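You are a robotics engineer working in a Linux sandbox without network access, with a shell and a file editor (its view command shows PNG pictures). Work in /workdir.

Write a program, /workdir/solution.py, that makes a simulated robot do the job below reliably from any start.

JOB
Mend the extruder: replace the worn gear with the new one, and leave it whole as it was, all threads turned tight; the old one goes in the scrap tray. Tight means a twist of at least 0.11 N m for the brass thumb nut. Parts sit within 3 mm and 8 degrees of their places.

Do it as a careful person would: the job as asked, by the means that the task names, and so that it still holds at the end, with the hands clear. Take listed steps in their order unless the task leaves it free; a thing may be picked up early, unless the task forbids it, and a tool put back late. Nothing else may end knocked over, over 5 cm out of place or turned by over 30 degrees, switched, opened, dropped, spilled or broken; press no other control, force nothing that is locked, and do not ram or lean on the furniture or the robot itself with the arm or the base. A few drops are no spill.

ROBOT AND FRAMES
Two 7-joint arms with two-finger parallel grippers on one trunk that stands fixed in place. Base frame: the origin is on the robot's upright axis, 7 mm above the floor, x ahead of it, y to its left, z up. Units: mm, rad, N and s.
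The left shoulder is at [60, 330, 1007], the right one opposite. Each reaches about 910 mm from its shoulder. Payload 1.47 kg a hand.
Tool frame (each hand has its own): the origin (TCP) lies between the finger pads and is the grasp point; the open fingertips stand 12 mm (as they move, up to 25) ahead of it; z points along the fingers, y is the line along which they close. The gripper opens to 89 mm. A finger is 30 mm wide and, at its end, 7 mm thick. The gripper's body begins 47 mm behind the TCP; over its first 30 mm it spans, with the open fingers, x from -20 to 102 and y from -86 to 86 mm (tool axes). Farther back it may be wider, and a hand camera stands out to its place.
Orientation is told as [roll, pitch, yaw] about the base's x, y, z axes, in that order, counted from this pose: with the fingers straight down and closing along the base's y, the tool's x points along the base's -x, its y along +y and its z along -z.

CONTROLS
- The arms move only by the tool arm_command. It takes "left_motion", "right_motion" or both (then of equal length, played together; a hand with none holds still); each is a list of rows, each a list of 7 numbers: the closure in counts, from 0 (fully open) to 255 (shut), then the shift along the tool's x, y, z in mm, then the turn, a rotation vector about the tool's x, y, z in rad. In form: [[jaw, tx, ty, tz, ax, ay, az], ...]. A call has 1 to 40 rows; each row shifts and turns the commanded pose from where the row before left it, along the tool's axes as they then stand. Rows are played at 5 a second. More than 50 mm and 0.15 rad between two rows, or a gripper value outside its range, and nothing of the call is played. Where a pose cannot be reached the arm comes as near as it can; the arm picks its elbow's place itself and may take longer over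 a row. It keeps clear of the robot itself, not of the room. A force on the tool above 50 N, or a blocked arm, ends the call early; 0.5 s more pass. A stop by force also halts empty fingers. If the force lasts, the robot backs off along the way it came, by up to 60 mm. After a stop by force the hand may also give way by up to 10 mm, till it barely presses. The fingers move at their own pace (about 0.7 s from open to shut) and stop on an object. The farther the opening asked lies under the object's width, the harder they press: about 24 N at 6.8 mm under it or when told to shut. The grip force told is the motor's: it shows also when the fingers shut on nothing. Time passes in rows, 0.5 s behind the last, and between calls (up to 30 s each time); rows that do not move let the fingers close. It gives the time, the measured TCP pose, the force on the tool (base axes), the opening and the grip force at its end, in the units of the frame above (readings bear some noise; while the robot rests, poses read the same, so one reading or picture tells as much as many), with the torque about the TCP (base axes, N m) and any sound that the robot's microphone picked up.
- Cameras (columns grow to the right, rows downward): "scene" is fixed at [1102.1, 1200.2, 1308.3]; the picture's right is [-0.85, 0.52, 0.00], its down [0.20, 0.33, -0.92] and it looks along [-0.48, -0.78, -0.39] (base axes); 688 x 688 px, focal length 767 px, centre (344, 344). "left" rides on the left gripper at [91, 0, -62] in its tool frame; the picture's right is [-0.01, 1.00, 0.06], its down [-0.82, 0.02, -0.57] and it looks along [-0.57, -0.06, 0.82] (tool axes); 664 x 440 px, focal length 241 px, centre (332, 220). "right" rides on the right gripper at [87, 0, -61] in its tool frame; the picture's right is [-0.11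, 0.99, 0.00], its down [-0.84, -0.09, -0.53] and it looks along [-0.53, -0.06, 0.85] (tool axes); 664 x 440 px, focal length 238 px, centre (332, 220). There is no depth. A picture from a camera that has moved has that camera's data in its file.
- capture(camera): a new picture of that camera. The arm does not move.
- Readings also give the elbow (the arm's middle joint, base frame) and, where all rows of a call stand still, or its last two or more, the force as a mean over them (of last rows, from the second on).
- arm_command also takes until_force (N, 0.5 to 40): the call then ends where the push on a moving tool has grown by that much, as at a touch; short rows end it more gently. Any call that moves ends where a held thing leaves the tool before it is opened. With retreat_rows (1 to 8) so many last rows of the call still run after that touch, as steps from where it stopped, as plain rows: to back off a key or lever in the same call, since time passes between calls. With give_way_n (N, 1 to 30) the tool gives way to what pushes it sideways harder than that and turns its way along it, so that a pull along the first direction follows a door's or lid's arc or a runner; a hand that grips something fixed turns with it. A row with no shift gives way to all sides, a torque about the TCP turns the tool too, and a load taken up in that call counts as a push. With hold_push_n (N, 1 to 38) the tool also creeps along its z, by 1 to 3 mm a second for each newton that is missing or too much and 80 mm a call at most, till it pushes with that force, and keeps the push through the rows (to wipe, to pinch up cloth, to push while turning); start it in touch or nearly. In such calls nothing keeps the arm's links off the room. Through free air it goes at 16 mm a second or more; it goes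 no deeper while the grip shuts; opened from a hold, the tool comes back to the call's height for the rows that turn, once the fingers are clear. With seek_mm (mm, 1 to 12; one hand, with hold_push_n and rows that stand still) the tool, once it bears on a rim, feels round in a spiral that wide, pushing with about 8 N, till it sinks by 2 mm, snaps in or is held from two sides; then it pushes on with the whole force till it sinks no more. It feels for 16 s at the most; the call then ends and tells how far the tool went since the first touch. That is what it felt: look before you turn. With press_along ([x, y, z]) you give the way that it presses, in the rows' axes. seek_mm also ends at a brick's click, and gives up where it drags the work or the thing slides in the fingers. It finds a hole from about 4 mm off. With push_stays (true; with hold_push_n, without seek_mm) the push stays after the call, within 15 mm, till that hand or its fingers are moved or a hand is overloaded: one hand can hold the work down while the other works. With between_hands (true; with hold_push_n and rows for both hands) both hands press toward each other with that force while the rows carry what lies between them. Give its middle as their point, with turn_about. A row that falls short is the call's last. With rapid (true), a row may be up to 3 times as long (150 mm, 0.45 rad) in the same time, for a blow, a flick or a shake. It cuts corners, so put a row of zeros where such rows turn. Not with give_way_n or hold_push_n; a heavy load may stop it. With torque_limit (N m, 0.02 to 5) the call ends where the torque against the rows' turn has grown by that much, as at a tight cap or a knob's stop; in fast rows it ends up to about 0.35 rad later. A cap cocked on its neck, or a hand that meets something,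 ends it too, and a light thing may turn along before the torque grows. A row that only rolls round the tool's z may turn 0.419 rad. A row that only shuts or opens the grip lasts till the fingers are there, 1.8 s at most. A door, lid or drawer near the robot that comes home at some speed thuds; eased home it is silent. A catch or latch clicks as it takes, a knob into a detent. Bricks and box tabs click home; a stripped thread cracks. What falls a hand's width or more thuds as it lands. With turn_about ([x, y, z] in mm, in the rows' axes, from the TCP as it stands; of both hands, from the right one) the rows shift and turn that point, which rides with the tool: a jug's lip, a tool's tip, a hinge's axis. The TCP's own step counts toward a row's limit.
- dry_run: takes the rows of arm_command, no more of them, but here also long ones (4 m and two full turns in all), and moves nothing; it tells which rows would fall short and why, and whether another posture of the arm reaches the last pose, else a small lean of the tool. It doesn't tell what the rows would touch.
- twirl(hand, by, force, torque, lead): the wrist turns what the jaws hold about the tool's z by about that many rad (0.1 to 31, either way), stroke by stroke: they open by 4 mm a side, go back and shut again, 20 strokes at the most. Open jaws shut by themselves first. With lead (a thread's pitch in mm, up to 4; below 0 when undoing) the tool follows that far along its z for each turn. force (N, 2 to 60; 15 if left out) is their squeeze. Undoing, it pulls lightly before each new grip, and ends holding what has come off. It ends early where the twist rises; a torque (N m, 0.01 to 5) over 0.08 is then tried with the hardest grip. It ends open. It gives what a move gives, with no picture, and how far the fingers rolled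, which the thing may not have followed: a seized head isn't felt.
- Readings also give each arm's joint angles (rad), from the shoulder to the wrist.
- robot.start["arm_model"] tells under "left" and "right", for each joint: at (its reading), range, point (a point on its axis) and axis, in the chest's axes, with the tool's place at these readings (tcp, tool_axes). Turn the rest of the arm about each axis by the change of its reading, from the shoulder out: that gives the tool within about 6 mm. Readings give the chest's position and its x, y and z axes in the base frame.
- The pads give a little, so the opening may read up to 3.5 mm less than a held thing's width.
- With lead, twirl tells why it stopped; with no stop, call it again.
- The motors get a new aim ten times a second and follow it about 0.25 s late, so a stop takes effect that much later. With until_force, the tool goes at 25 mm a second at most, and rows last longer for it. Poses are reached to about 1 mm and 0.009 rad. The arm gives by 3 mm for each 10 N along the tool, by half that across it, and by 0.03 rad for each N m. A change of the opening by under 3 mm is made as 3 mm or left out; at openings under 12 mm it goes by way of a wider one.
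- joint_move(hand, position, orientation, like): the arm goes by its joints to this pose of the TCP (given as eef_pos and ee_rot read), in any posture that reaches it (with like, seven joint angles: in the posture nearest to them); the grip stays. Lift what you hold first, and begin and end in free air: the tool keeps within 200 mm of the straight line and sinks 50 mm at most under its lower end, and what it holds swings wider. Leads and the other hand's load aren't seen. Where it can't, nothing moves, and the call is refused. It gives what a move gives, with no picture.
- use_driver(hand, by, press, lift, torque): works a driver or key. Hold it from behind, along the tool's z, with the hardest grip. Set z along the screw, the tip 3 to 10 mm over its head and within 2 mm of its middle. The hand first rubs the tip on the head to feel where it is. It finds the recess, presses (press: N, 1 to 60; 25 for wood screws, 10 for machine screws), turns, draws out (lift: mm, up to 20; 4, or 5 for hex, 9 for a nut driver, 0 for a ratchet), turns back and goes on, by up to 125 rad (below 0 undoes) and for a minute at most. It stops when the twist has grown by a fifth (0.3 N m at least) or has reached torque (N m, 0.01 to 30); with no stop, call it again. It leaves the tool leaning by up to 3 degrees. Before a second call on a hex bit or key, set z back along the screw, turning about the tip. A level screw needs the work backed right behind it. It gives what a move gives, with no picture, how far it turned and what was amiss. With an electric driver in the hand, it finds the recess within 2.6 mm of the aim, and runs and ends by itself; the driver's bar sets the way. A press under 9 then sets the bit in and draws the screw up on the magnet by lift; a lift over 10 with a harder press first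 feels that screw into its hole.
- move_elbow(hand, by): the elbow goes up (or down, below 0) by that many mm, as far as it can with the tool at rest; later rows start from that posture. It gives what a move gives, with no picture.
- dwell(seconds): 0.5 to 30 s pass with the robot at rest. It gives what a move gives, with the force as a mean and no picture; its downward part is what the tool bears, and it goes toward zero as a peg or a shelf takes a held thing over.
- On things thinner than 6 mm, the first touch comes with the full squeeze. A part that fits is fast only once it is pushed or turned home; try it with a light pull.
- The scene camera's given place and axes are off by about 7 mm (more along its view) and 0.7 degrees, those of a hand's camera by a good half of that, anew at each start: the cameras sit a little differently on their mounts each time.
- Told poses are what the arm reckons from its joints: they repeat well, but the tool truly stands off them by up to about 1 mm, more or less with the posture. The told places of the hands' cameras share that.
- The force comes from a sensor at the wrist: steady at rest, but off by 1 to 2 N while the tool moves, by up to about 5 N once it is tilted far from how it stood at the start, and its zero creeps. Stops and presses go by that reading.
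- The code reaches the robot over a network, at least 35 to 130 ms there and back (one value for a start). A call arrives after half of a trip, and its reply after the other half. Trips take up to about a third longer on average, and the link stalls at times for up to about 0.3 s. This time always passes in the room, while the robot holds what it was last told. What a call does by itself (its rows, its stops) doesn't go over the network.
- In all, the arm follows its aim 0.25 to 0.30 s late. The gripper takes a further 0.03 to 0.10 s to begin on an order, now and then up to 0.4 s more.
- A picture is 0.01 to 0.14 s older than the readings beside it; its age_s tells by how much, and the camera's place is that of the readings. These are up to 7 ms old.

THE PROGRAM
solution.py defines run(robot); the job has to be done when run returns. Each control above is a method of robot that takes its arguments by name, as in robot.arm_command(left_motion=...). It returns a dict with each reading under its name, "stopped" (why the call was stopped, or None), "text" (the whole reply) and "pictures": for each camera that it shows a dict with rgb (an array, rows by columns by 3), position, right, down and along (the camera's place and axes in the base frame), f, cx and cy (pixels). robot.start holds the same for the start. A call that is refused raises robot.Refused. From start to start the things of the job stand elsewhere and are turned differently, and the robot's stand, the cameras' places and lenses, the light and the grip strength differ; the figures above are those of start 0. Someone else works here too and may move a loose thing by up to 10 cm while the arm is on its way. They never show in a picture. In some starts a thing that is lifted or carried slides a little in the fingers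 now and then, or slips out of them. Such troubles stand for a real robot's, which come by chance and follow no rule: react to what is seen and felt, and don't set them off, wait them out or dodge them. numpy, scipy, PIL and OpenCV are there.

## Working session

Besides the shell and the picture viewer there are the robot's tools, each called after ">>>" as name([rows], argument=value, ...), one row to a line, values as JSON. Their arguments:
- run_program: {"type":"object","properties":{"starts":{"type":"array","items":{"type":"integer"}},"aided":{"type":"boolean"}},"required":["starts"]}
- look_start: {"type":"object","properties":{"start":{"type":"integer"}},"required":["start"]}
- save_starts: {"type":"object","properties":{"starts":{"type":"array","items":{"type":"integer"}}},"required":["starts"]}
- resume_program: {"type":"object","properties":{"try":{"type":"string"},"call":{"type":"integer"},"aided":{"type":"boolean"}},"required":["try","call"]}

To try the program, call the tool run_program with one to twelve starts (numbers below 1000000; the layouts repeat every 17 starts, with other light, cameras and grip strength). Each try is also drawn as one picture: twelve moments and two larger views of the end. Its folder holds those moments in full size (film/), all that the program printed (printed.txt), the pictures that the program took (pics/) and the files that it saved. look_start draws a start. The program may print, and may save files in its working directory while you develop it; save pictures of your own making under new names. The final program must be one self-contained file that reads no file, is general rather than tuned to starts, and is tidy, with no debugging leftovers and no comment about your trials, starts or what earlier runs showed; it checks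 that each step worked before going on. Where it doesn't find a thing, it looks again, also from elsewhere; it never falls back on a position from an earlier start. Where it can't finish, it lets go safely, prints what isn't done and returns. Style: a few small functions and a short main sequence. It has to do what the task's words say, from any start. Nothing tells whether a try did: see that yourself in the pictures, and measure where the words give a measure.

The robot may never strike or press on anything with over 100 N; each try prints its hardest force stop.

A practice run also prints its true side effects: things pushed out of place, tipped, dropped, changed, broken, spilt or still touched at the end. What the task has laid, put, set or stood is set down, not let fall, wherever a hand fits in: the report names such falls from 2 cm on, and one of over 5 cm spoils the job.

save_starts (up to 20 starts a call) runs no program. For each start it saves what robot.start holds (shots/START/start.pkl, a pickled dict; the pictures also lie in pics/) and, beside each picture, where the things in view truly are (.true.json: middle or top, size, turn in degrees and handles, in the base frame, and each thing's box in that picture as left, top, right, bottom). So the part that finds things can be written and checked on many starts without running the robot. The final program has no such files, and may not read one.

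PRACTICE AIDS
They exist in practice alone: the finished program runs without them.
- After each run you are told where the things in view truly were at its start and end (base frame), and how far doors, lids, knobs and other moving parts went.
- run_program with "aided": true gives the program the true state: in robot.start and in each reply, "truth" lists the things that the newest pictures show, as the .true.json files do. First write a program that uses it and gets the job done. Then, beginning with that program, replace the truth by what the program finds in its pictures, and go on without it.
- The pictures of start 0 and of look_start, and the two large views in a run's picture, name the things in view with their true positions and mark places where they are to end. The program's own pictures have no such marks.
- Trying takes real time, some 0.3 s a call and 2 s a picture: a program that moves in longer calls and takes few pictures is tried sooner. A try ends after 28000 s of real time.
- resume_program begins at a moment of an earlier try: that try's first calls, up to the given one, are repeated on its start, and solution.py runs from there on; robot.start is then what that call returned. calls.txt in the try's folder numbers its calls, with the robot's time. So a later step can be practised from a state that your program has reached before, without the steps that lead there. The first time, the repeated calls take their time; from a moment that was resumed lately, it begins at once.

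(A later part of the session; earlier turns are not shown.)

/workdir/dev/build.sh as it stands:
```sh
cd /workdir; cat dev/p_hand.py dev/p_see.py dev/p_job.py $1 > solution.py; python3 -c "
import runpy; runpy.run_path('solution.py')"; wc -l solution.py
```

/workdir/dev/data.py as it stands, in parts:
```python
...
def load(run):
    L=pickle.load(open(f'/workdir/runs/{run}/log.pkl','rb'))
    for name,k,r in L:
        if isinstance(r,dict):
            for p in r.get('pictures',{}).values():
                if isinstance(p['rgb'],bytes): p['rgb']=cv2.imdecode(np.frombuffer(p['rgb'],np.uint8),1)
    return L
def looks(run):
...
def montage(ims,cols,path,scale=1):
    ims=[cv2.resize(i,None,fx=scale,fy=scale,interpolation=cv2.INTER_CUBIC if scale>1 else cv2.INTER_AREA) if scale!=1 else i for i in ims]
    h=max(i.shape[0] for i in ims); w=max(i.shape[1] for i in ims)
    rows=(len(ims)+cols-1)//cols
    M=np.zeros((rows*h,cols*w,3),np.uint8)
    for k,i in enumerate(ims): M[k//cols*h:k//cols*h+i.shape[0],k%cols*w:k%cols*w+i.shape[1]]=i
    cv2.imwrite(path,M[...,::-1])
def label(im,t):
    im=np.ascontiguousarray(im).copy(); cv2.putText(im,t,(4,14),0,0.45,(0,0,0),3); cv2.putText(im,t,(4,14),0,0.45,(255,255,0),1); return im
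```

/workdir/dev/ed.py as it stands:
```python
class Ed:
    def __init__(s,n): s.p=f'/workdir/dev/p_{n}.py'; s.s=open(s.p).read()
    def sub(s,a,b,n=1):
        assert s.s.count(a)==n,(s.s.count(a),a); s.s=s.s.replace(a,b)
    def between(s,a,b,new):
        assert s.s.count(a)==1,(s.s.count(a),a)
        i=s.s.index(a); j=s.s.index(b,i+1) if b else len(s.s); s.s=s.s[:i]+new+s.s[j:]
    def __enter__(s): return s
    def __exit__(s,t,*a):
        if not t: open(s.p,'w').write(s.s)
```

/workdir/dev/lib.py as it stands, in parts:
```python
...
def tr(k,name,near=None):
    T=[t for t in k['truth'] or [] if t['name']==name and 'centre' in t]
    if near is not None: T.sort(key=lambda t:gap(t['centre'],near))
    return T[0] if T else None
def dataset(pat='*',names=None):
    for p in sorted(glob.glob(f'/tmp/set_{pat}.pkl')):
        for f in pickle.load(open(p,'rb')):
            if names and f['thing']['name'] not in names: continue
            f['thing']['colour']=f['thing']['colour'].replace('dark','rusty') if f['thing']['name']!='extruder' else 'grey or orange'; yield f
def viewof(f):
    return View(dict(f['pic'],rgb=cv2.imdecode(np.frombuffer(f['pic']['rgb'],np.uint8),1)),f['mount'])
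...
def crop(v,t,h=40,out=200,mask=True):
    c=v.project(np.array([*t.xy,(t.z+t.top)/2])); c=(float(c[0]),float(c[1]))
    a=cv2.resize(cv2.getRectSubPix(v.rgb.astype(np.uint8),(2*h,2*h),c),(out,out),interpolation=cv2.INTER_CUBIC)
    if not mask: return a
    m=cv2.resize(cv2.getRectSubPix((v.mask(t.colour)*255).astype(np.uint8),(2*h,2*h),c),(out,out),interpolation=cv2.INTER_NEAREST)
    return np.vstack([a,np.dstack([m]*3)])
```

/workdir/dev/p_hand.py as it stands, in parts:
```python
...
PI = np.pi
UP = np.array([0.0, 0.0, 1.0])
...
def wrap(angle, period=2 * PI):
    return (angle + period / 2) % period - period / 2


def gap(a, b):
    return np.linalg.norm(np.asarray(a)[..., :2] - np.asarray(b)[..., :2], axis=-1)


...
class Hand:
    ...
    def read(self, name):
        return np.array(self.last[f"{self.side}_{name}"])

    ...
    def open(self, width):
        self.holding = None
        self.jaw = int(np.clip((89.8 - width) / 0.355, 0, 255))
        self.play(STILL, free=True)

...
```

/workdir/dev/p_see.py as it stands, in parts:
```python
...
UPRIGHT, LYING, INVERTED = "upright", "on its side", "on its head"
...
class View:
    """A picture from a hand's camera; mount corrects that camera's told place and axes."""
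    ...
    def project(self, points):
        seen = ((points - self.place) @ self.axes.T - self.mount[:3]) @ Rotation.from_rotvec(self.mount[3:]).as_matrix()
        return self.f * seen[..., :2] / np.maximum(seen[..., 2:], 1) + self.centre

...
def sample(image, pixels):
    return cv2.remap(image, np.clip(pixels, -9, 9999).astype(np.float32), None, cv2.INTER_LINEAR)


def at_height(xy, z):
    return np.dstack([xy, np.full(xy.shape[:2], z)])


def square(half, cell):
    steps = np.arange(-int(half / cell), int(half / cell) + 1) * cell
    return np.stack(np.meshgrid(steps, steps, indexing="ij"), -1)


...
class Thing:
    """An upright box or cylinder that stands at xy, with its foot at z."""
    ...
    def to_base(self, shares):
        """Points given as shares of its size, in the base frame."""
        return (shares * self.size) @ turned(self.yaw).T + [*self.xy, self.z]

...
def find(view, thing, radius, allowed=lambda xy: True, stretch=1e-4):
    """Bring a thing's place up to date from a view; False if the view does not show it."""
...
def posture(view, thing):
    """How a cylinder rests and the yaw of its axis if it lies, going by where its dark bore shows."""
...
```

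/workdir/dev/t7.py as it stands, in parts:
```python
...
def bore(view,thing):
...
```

```bash
cd /workdir && cat > dev/mkbore.py <<'E'
from lib import *
import re
out=[]
for run in sorted(r.split('/')[-1] for r in glob.glob('/workdir/runs/02[2-4]*')):
    try: st,L=looks(run)
    except Exception as e: print(run,e); continue
    T=open(f'/workdir/runs/{run}/trace.txt').read()
    for l in L:
        if 'close_in' in l['tag'].split('/')[-1] and 'nut' in l['tag'].split('/')[-1]:
            m=re.findall(r'\[%d\]\s+find thumb nut True \[\s*([-\d.]+)\s+([-\d.]+)\s*\] w ([\d.]+).*dz ([-\d.]+)'%l['n'],T)
            if not m: continue
            x,y,w,dz=map(float,m[-1])
            t=tr(l,'brass thumb nut',[x,y])
            out.append(dict(run=run,n=l['n'],pic=l['pic'],xy=np.array([x,y]),w=w,z=t['foot_top_z'][0]+dz,truth=t))
pickle.dump(out,open('/tmp/bore.pkl','wb')); print(len(out))
E
cd dev && python3 mkbore.py && cat > t8.py <<'E'
from lib import *
D=pickle.load(open('/tmp/bore.pkl','rb')); ims=[]
for d in D:
    v=View(d['pic'],np.zeros(6)); t=Thing('n','brass',np.array([1,1,13.2/17.3])*d['w'],True,d['xy'],d['z'],0,4)
    find(v,t,10)
    middle=t.to_base(UP/2); radius=t.width/2*v.f/np.linalg.norm(v.place-middle)
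    size,light=round(0.56*radius),np.log(v.rgb[...,0]+15)
    ring=cv2.circle(np.zeros((2*size+1,)*2,np.uint8),(size,size),size,1)
    o=[]
    for k in (1,1.25,1.5):
        px=v.project(middle)+square(k*radius,0.5); o.append(round(float(sample(cv2.erode(light,ring)-light,px).max()),2))
    p=posture(v,t); toward=np.arctan2(*(v.place-middle)[1::-1])
    print(d['run'],d['n'],d['truth']['tilt'],d['truth']['yaw'],o,p[0],round(np.degrees(p[1])),'rel',round(np.degrees(wrap(p[1]-toward))),size)
    ims.append(label(crop(v,t,28,168,False),f"{d['run'][1:3]}/{d['run'][-3:]} {d['n']} {d['truth']['tilt']}"))
montage(ims,9,'/workdir/out/a.png')
E
python3 t8.py
```

```text
75
022_start100 92 0 97.0 [1.09, 1.09, 1.09] upright 0 rel 116 7
022_start100 194 90 -81.0 [0.33, 0.33, 0.33] on its side 11 rel 5 7
022_start100 254 0 25.0 [1.05, 1.05, 1.05] upright 0 rel 57 7
022_start100 268 0 27.0 [0.96, 0.96, 0.96] upright 0 rel 51 7
022_start111 154 0 -20.0 [1.55, 1.55, 1.55] upright 0 rel 171 9
024_start100 88 0 -26.0 [1.47, 1.47, 1.47] upright 0 rel 10 7
024_start100 108 0 -17.0 [1.42, 1.42, 1.42] upright 0 rel 107 7
024_start100 129 0 -30.0 [0.94, 0.94, 0.94] upright 0 rel -176 7
024_start100 153 90 73.0 [0.19, 0.19, 0.19] on its side -16 rel 0 7
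024_start100 165 90 73.0 [0.06, 0.06, 0.06] on its side 72 rel 90 7
024_start100 179 90 73.0 [0.17, 0.17, 0.17] on its side -21 rel -90 7
024_start100 191 90 73.0 [0.15, 0.15, 0.15] on its side 68 rel 90 7
024_start100 203 90 73.0 [0.12, 0.12, 0.12] on its side 154 rel 90 7
024_start100 215 90 73.0 [0.14, 0.14, 0.14] on its side 63 rel 90 7
024_start100 227 90 73.0 [0.14, 0.14, 0.14] on its side 150 rel 90 7
024_start100 239 90 73.0 [0.04, 0.06, 0.06] on its side 59 rel 90 7
024_start100 251 90 73.0 [0.09, 0.09, 0.09] on its side 146 rel 90 7
024_start100 263 90 73.0 [0.14, 0.14, 0.14] on its side 55 rel 90 7
024_start100 275 90 73.0 [0.17, 0.17, 0.17] on its side 13 rel -40 7
024_start100 287 90 73.0 [0.13, 0.13, 0.13] on its side 105 rel 90 7
024_start100 299 90 73.0 [0.04, 0.07, 0.07] on its side 193 rel 90 7
024_start100 310 90 73.0 [0.2, 0.2, 0.2] on its side -24 rel -35 7
024_start100 322 90 73.0 [0.1, 0.1, 0.1] on its side 69 rel 90 7
024_start100 337 90 73.0 [0.12, 0.12, 0.12] on its side 155 rel 90 7
024_start110 65 0 52.0 [2.16, 2.16, 2.16] upright 0 rel 57 8
024_start110 88 180 89.0 [1.52, 1.52, 1.52] on its head 0 rel 150 8
024_start110 98 180 89.0 [1.83, 1.83, 1.83] on its head 0 rel 0 8
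024_start110 117 90 90.0 [0.63, 0.63, 0.63] on its side -2 rel -10 8
024_start110 127 90 90.0 [0.63, 0.63, 0.63] on its side -1 rel 10 8
024_start110 146 0 145.0 [1.5, 1.5, 1.5] upright 0 rel 0 8
024_start110 156 0 145.0 [1.54, 1.54, 1.54] upright 0 rel 7 8
024_start110 176 0 99.0 [2.03, 2.03, 2.03] upright 0 rel 60 8
024_start110 356 90 -89.0 [0.56, 0.56, 0.56] on its side 2 rel 10 8
024_start110 366 90 -89.0 [0.67, 0.67, 0.67] on its side 0 rel -10 8
024_start110 385 0 -166.0 [2.06, 2.06, 2.06] upright 0 rel 0 8
024_start110 395 0 -166.0 [1.66, 1.66, 1.66] upright 0 rel 158 8
024_start111 66 0 -51.0 [1.86, 1.86, 1.86] upright 0 rel 77 9
024_start111 118 90 -97.0 [0.75, 0.75, 0.75] on its side -9 rel -20 9
024_start111 128 90 -97.0 [0.64, 0.64, 0.64] on its side -8 rel 0 9
024_start111 147 0 -8.0 [2.26, 2.26, 2.26] upright 0 rel 6 9
024_start111 157 0 -8.0 [2.06, 2.06, 2.06] upright 0 rel 13 9
024_start111 177 0 -59.0 [1.84, 1.84, 1.84] upright 0 rel 72 9
024_start111 377 90 -70.0 [0.88, 0.88, 0.88] on its side 28 rel 25 9
024_start111 387 90 -70.0 [0.94, 0.94, 0.94] on its side 23 rel -10 9
024_start111 406 0 3.0 [2.02, 2.02, 2.02] upright 0 rel -19 9
024_start111 416 0 3.0 [1.67, 1.67, 1.67] upright 0 rel 154 9
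024_start211 75 0 125.0 [0.92, 0.92, 0.92] upright 0 rel 27 7
024_start211 96 0 140.0 [1.26, 1.26, 1.26] upright 0 rel -177 7
024_start211 119 180 -126.0 [1.06, 1.06, 1.06] on its head 0 rel 132 7
024_start211 129 180 -126.0 [1.71, 1.71, 1.71] on its head 0 rel 42 7
024_start211 148 90 -99.0 [0.44, 0.44, 0.44] on its side -7 rel 25 7
024_start211 158 90 -99.0 [0.53, 0.53, 0.53] on its side 0 rel 5 7
024_start211 177 0 -144.0 [2.01, 2.01, 2.01] upright 0 rel 11 7
024_start211 187 0 -144.0 [1.39, 1.39, 1.39] upright 0 rel -176 7
024_start211 207 0 -30.0 [1.89, 1.89, 1.89] upright 0 rel 69 7
024_start211 354 90 83.0 [0.63, 0.63, 0.63] on its side 0 rel 25 7
024_start211 364 90 83.0 [0.65, 0.65, 0.65] on its side -4 rel 0 7
024_start211 385 0 17.0 [1.9, 1.9, 1.9] upright 0 rel 12 7
024_start211 395 0 17.0 [1.34, 1.34, 1.34] upright 0 rel 124 7
024_start243 75 0 -153.0 [0.95, 0.95, 0.95] on its head 0 rel 21 7
024_start252 65 0 14.0 [1.44, 1.44, 1.44] upright 0 rel 36 8
024_start252 88 180 117.0 [1.15, 1.15, 1.15] on its head 0 rel 36 8
024_start252 98 180 117.0 [1.55, 1.55, 1.55] on its head 0 rel -9 8
024_start252 117 90 78.0 [0.15, 0.15, 0.15] on its side 77 rel 90 8
024_start252 127 90 78.0 [0.27, 0.27, 0.27] on its side -15 rel -15 8
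024_start252 144 90 59.0 [0.45, 0.45, 0.45] on its side -29 rel 0 8
024_start252 164 0 41.0 [1.57, 1.57, 1.57] upright 0 rel 14 8
024_start252 174 0 41.0 [1.24, 1.24, 1.24] upright 0 rel 36 8
024_start252 194 0 47.0 [1.51, 1.51, 1.51] upright 0 rel 37 8
024_start252 270 180 130.0 [1.47, 1.47, 1.47] on its head 0 rel 13 8
024_start252 280 180 130.0 [1.73, 1.73, 1.73] on its head 0 rel -17 8
024_start252 299 90 79.0 [0.32, 0.32, 0.32] on its side -11 rel -5 8
024_start252 309 90 79.0 [0.41, 0.41, 0.41] on its side -6 rel 5 8
024_start252 328 0 56.0 [1.56, 1.56, 1.56] upright 0 rel 14 8
024_start252 338 0 56.0 [1.17, 1.17, 1.17] upright 0 rel 36 8
```

View /workdir/out/a.png

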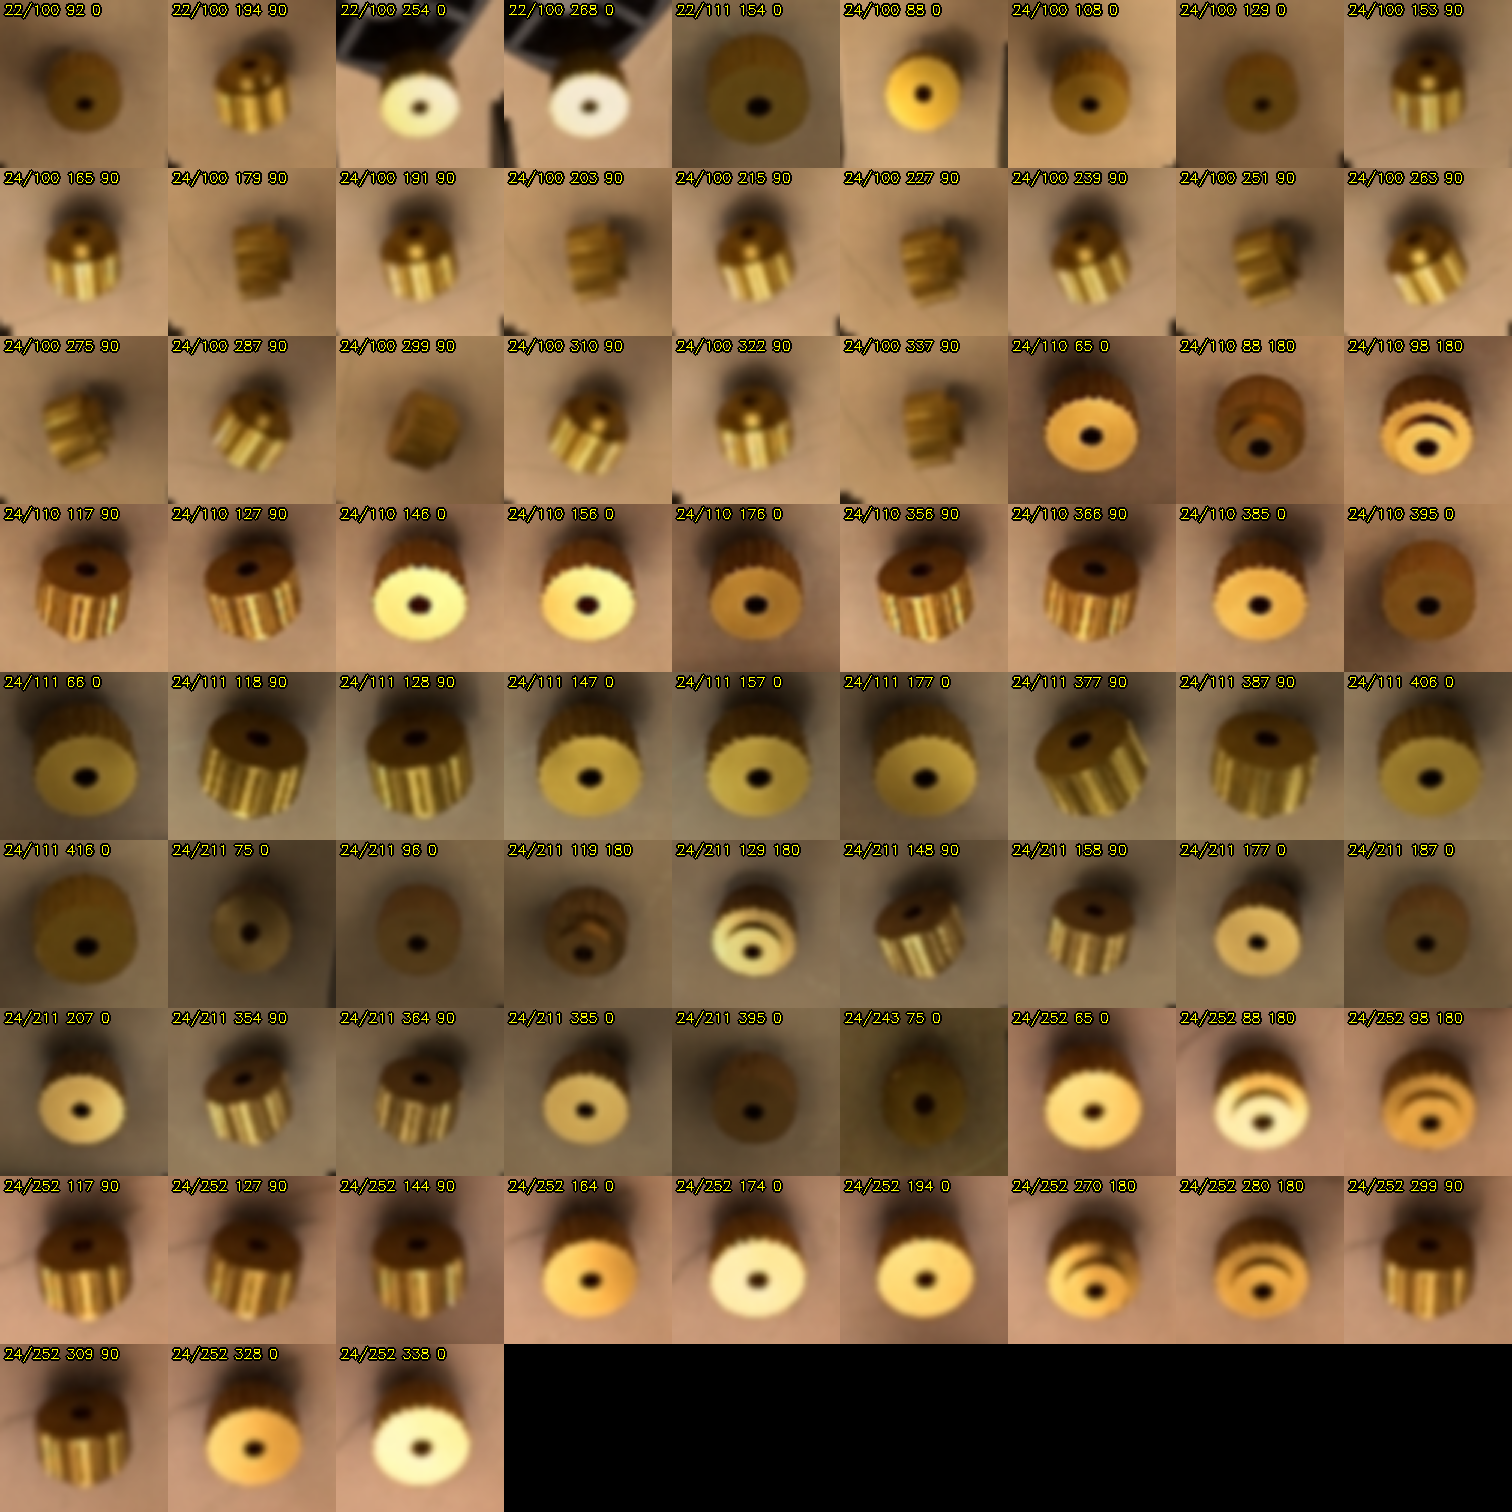

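```bash
cd /workdir/dev && cat > t8.py <<'E'
from lib import *
D=pickle.load(open('/tmp/bore.pkl','rb')); ims=[]
def groove(view,thing,h,r,lev,p=1):
    places=square(r*thing.width,0.4)
    light=np.sqrt(sample(view.rgb,view.project(at_height(thing.xy+places,thing.z+lev*thing.width))).sum(2))
    slope=np.dot(np.dstack(np.gradient(light)),[1,1j])
    w=np.exp(-(gap(places,[0,0])/(h*thing.width))**2)
    return np.angle((w*slope**2/(abs(slope)+1e-6)**(2-p)).sum())/2+PI/2
P=[(h,r,lev,p) for h,r in((0.15,0.3),(0.2,0.4),(0.3,0.5),(9,0.2),(9,0.25),(9,0.3)) for lev in (0.7,0.8,0.9,1.0) for p in (0,1,2)]
E=[]
for d in D:
    v=View(d['pic'],np.zeros(6)); t=Thing('n','brass',np.array([1,1,13.2/17.3])*d['w'],True,d['xy'],d['z'],0,4)
    find(v,t,10)
    top=t.to_base(UP); radius=t.width/2*v.f/np.linalg.norm(v.place-top)
    size,light=round(0.56*radius),np.log(v.rgb[...,0]+15)
    ring=cv2.circle(np.zeros((2*size+1,)*2,np.uint8),(size,size),size,1)
    px=v.project(top)+square(0.6*radius,0.5); c=sample(cv2.erode(light,ring)-light,px).max()
    print(d['truth']['tilt'],round(float(c),2),end='; ')
    if d['truth']['tilt']==90:
        E.append([np.degrees(wrap(groove(v,t,*p)-np.radians(d['truth']['yaw']-90),PI)) for p in P])
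E=np.array(E); print()
for p,e in sorted(zip(P,E.T),key=lambda x:abs(x[1]).max())[:25]: print(p,abs(e).max().round(),abs(e).mean().round(1))
E
python3 t8.py
```

```text
0 1.07; 90 0.04; 0 1.08; 0 0.94; 0 1.55; 0 1.48; 0 1.41; 0 0.94; 90 0.03; 90 0.08; 90 0.04; 90 0.02; 90 -0.02; 90 0.01; 90 -0.01; 90 -0.0; 90 -0.03; 90 0.0; 90 0.05; 90 0.04; 90 0.06; 90 0.04; 90 0.03; 90 0.02; 0 2.16; 180 1.53; 180 1.84; 90 0.04; 90 0.05; 0 1.5; 0 1.54; 0 2.03; 90 0.15; 90 0.03; 0 2.06; 0 1.66; 0 1.86; 90 -0.04; 90 0.06; 0 2.26; 0 2.05; 0 1.84; 90 0.05; 90 0.04; 0 2.02; 0 1.67; 0 0.92; 0 1.27; 180 1.01; 180 1.3; 90 0.01; 90 0.06; 0 2.06; 0 1.37; 0 1.88; 90 0.06; 90 0.06; 0 1.96; 0 1.36; 0 0.93; 0 1.43; 180 1.0; 180 1.43; 90 0.01; 90 0.02; 90 0.04; 0 1.54; 0 1.24; 0 1.53; 180 1.29; 180 1.42; 90 -0.03; 90 -0.01; 0 1.56; 0 1.18; 
(0.3, 0.5, 1.0, 0) 42.0 3.7
(0.15, 0.3, 1.0, 0) 47.0 6.0
(9, 0.3, 1.0, 0) 55.0 6.9
(0.15, 0.3, 1.0, 1) 61.0 5.5
(0.15, 0.3, 0.9, 0) 63.0 6.9
(0.15, 0.3, 0.7, 0) 64.0 14.5
(0.15, 0.3, 0.9, 1) 64.0 6.6
(9, 0.25, 1.0, 0) 68.0 4.4
(0.2, 0.4, 1.0, 0) 70.0 5.6
(0.15, 0.3, 0.9, 2) 72.0 6.8
(9, 0.25, 0.9, 0) 72.0 6.3
(9, 0.25, 0.7, 1) 73.0 12.3
(9, 0.3, 1.0, 1) 75.0 6.5
(9, 0.25, 1.0, 1) 77.0 5.1
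(0.2, 0.4, 0.9, 0) 77.0 6.7
(0.15, 0.3, 1.0, 2) 78.0 5.7
(9, 0.3, 0.7, 1) 79.0 14.0
(0.2, 0.4, 0.9, 1) 80.0 5.8
(9, 0.2, 0.8, 0) 80.0 10.0
(9, 0.25, 0.7, 2) 80.0 15.3
(9, 0.25, 1.0, 2) 80.0 7.0
(0.3, 0.5, 0.9, 0) 81.0 7.3
(0.15, 0.3, 0.8, 1) 81.0 8.6
(9, 0.3, 0.9, 0) 81.0 8.9
(9, 0.3, 0.9, 1) 81.0 9.8
```

```bash
cd /workdir/dev && python3 - <<'E'
from ed import Ed
with Ed('see') as e:
    e.between('def posture(view, thing):','def ground_height','''def posture(view, thing):
    """How a cylinder rests, going by whether and where its dark bore shows on top."""
    top = thing.to_base(UP)
    size = round(0.28 * thing.width * view.f / np.linalg.norm(view.place - top))
    ring = cv2.circle(np.zeros((2 * size + 1,) * 2, np.uint8), (size, size), size, 1)
    light, pixels = np.log(view.rgb[..., 0] + 15), view.project(top) + square(size, 0.5)
    dark = sample(cv2.erode(light, ring) - light, pixels)
    if dark.max() < 0.35:
        return LYING
    upright, inverted = gap(view.project(top + [0 * UP, thing.collar * UP]), pixels.reshape(-1, 2)[dark.argmax()])
    return INVERTED if inverted < upright else UPRIGHT


def groove_yaw(view, thing):
    """The yaw of a lying cylinder's axis, along which its grooves run."""
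    places = at_height(thing.xy + square(0.4 * thing.width, 0.4), thing.z + thing.width)
    slope_x, slope_y = np.gradient(np.sqrt(sample(view.rgb, view.project(places)).sum(2)))
    return np.angle(np.exp(2j * np.arctan2(slope_y, slope_x)).sum()) / 2 + PI / 2


''')
with Ed('job') as e:
    e.sub('''            part.posture, part.yaw = posture(view, part)
''','''            part.posture = posture(view, part)
            part.yaw = groove_yaw(view, part) if part.posture == LYING else part.yaw
''')
E
cat > t8.py <<'E'
from lib import *
D=pickle.load(open('/tmp/bore.pkl','rb'))
for d in D:
    v=View(d['pic'],np.zeros(6)); t=Thing('n','brass',np.array([1,1,13.2/17.3])*d['w'],True,d['xy'],d['z'],0,4)
    find(v,t,10); p=posture(v,t)
    if {0:UPRIGHT,90:LYING,180:INVERTED}[d['truth']['tilt']]!=p: print('WRONG',d['run'],d['n'],p)
    if p==LYING: print(round(np.degrees(wrap(groove_yaw(v,t)-np.radians(d['truth']['yaw']-90),PI))),end=' ')
print()
R={}
for f in dataset('01[567]*',['thumb nut','new gear','worn gear']):
    if not f['ok']: continue
    t=Thing(**f['thing']); t.xy=f['xy']; t.collar=4*('nut' in t.name); v=viewof(f)
    if np.linalg.norm(v.place-t.to_base(UP))>175: continue
    R.setdefault((t.name,f['tag'].split('/')[-1].split(':')[0],f['truth'] and f['truth']['tilt'],posture(v,t)),[]).append((f['run'],f['n']))
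for k in R: print(k,len(R[k]),R[k][:3])
E
python3 t8.py
```

```text
2 WRONG 024_start100 88 on its head
-4 -8 -28 -8 -29 -7 -37 -5 -9 1 -2 4 10 6 -7 -50 4 2 3 5 2 0 5 8 -2 -1 -4 -2 WRONG 024_start243 75 on its head
0 -4 -3 2 -4 
('thumb nut', 'see_extruder', 0, 'upright') 79 [('015_start0', 35), ('015_start0', 55), ('015_start1', 32)]
('new gear', 'pick', 0, 'upright') 71 [('015_start1', 154), ('015_start1', 159), ('015_start1', 179)]
('new gear', 'pick', 0, 'on its side') 18 [('015_start1', 183), ('015_start1', 198), ('015_start1', 229)]
('new gear', 'pick', None, 'upright') 29 [('015_start10', 150), ('015_start10', 165), ('015_start10', 184)]
('new gear', 'pick', None, 'on its side') 1 [('015_start10', 154)]
('thumb nut', 'pick', 0, 'upright') 45 [('015_start10', 322), ('015_start10', 327), ('015_start10', 350)]
('worn gear', 'pick', 0, 'upright') 29 [('015_start11', 146), ('015_start12', 145), ('015_start12', 149)]
('thumb nut', 'see_extruder', None, 'upright') 45 [('015_start5', 32), ('015_start5', 51), ('015_start5', 400)]
('thumb nut', 'pick', None, 'upright') 25 [('015_start5', 351), ('015_start5', 355), ('015_start5', 378)]
('worn gear', 'pick', None, 'upright') 8 [('015_start6', 148), ('017_start104', 157), ('017_start105', 144)]
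('thumb nut', 'pick', None, 'on its side') 3 [('017_start107', 70), ('017_start107', 89), ('017_start107', 350)]
```

```bash
cd /workdir/dev && python3 - <<'E'
from ed import Ed
with Ed('see') as e:
    e.between('''    places = at_height(thing.xy + square(0.4''','def ground_height','''    patch = square(thing.width / 2, 0.4)
    rgb = sample(view.rgb, view.project(at_height(thing.xy + patch, thing.z + thing.width)))
    slope_x, slope_y = np.gradient(np.sqrt(rgb.sum(2)))
    weights = np.exp(-((gap(patch, [0, 0]) / (0.25 * thing.width)) ** 2))
    return np.angle((weights * np.exp(2j * np.arctan2(slope_y, slope_x))).sum()) / 2 + PI / 2


''')
E
cat >> t8.py <<'E'
ims=[]
for f in dataset('015*',['new gear']):
    if not f['ok']: continue
    t=Thing(**f['thing']); t.xy=f['xy']; v=viewof(f)
    if np.linalg.norm(v.place-t.to_base(UP))<175 and posture(v,t)!=UPRIGHT: ims.append(label(crop(v,t,40,168,False),f"{f['run']} {f['n']}"))
montage(ims,8,'/workdir/out/a.png')
E
python3 t8.py | head -4
```

```text
1 WRONG 024_start100 88 on its head
1 -3 -49 -3 2 -2 -2 -1 7 2 4 -1 4 0 -3 12 0 1 2 3 2 0 1 5 -1 1 0 -4 WRONG 024_start243 75 on its head
0 -1 -2 1 -2 
('thumb nut', 'see_extruder', 0, 'upright') 79 [('015_start0', 35), ('015_start0', 55), ('015_start1', 32)]
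```

View /workdir/out/a.png

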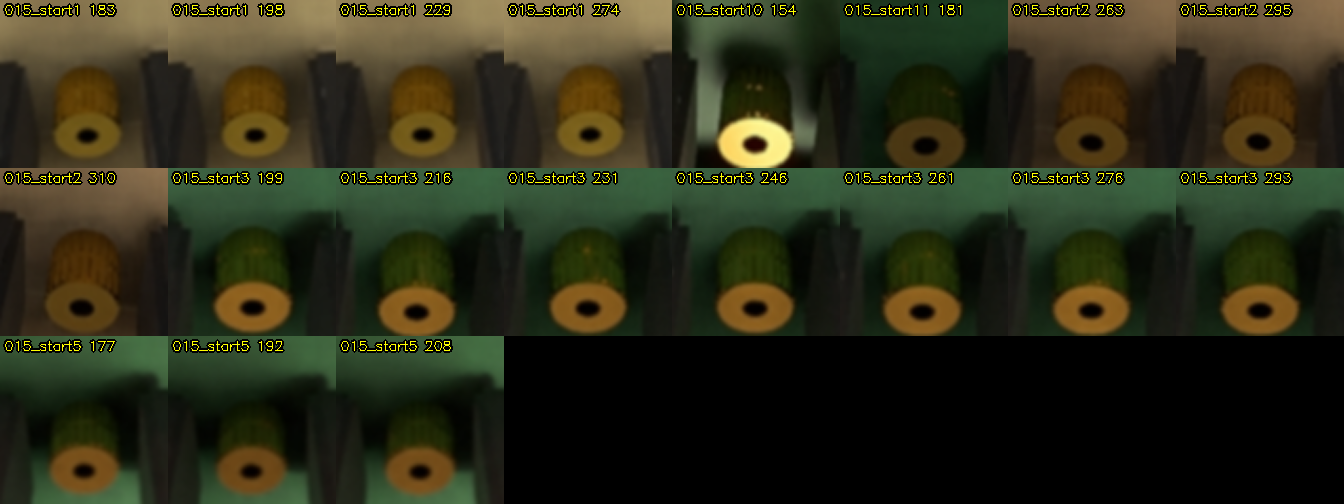

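```bash
cd /workdir && sh dev/build.sh dev/p_log.py && cp solution.py dev/sol_025.py
```

```text
1092 solution.py
```

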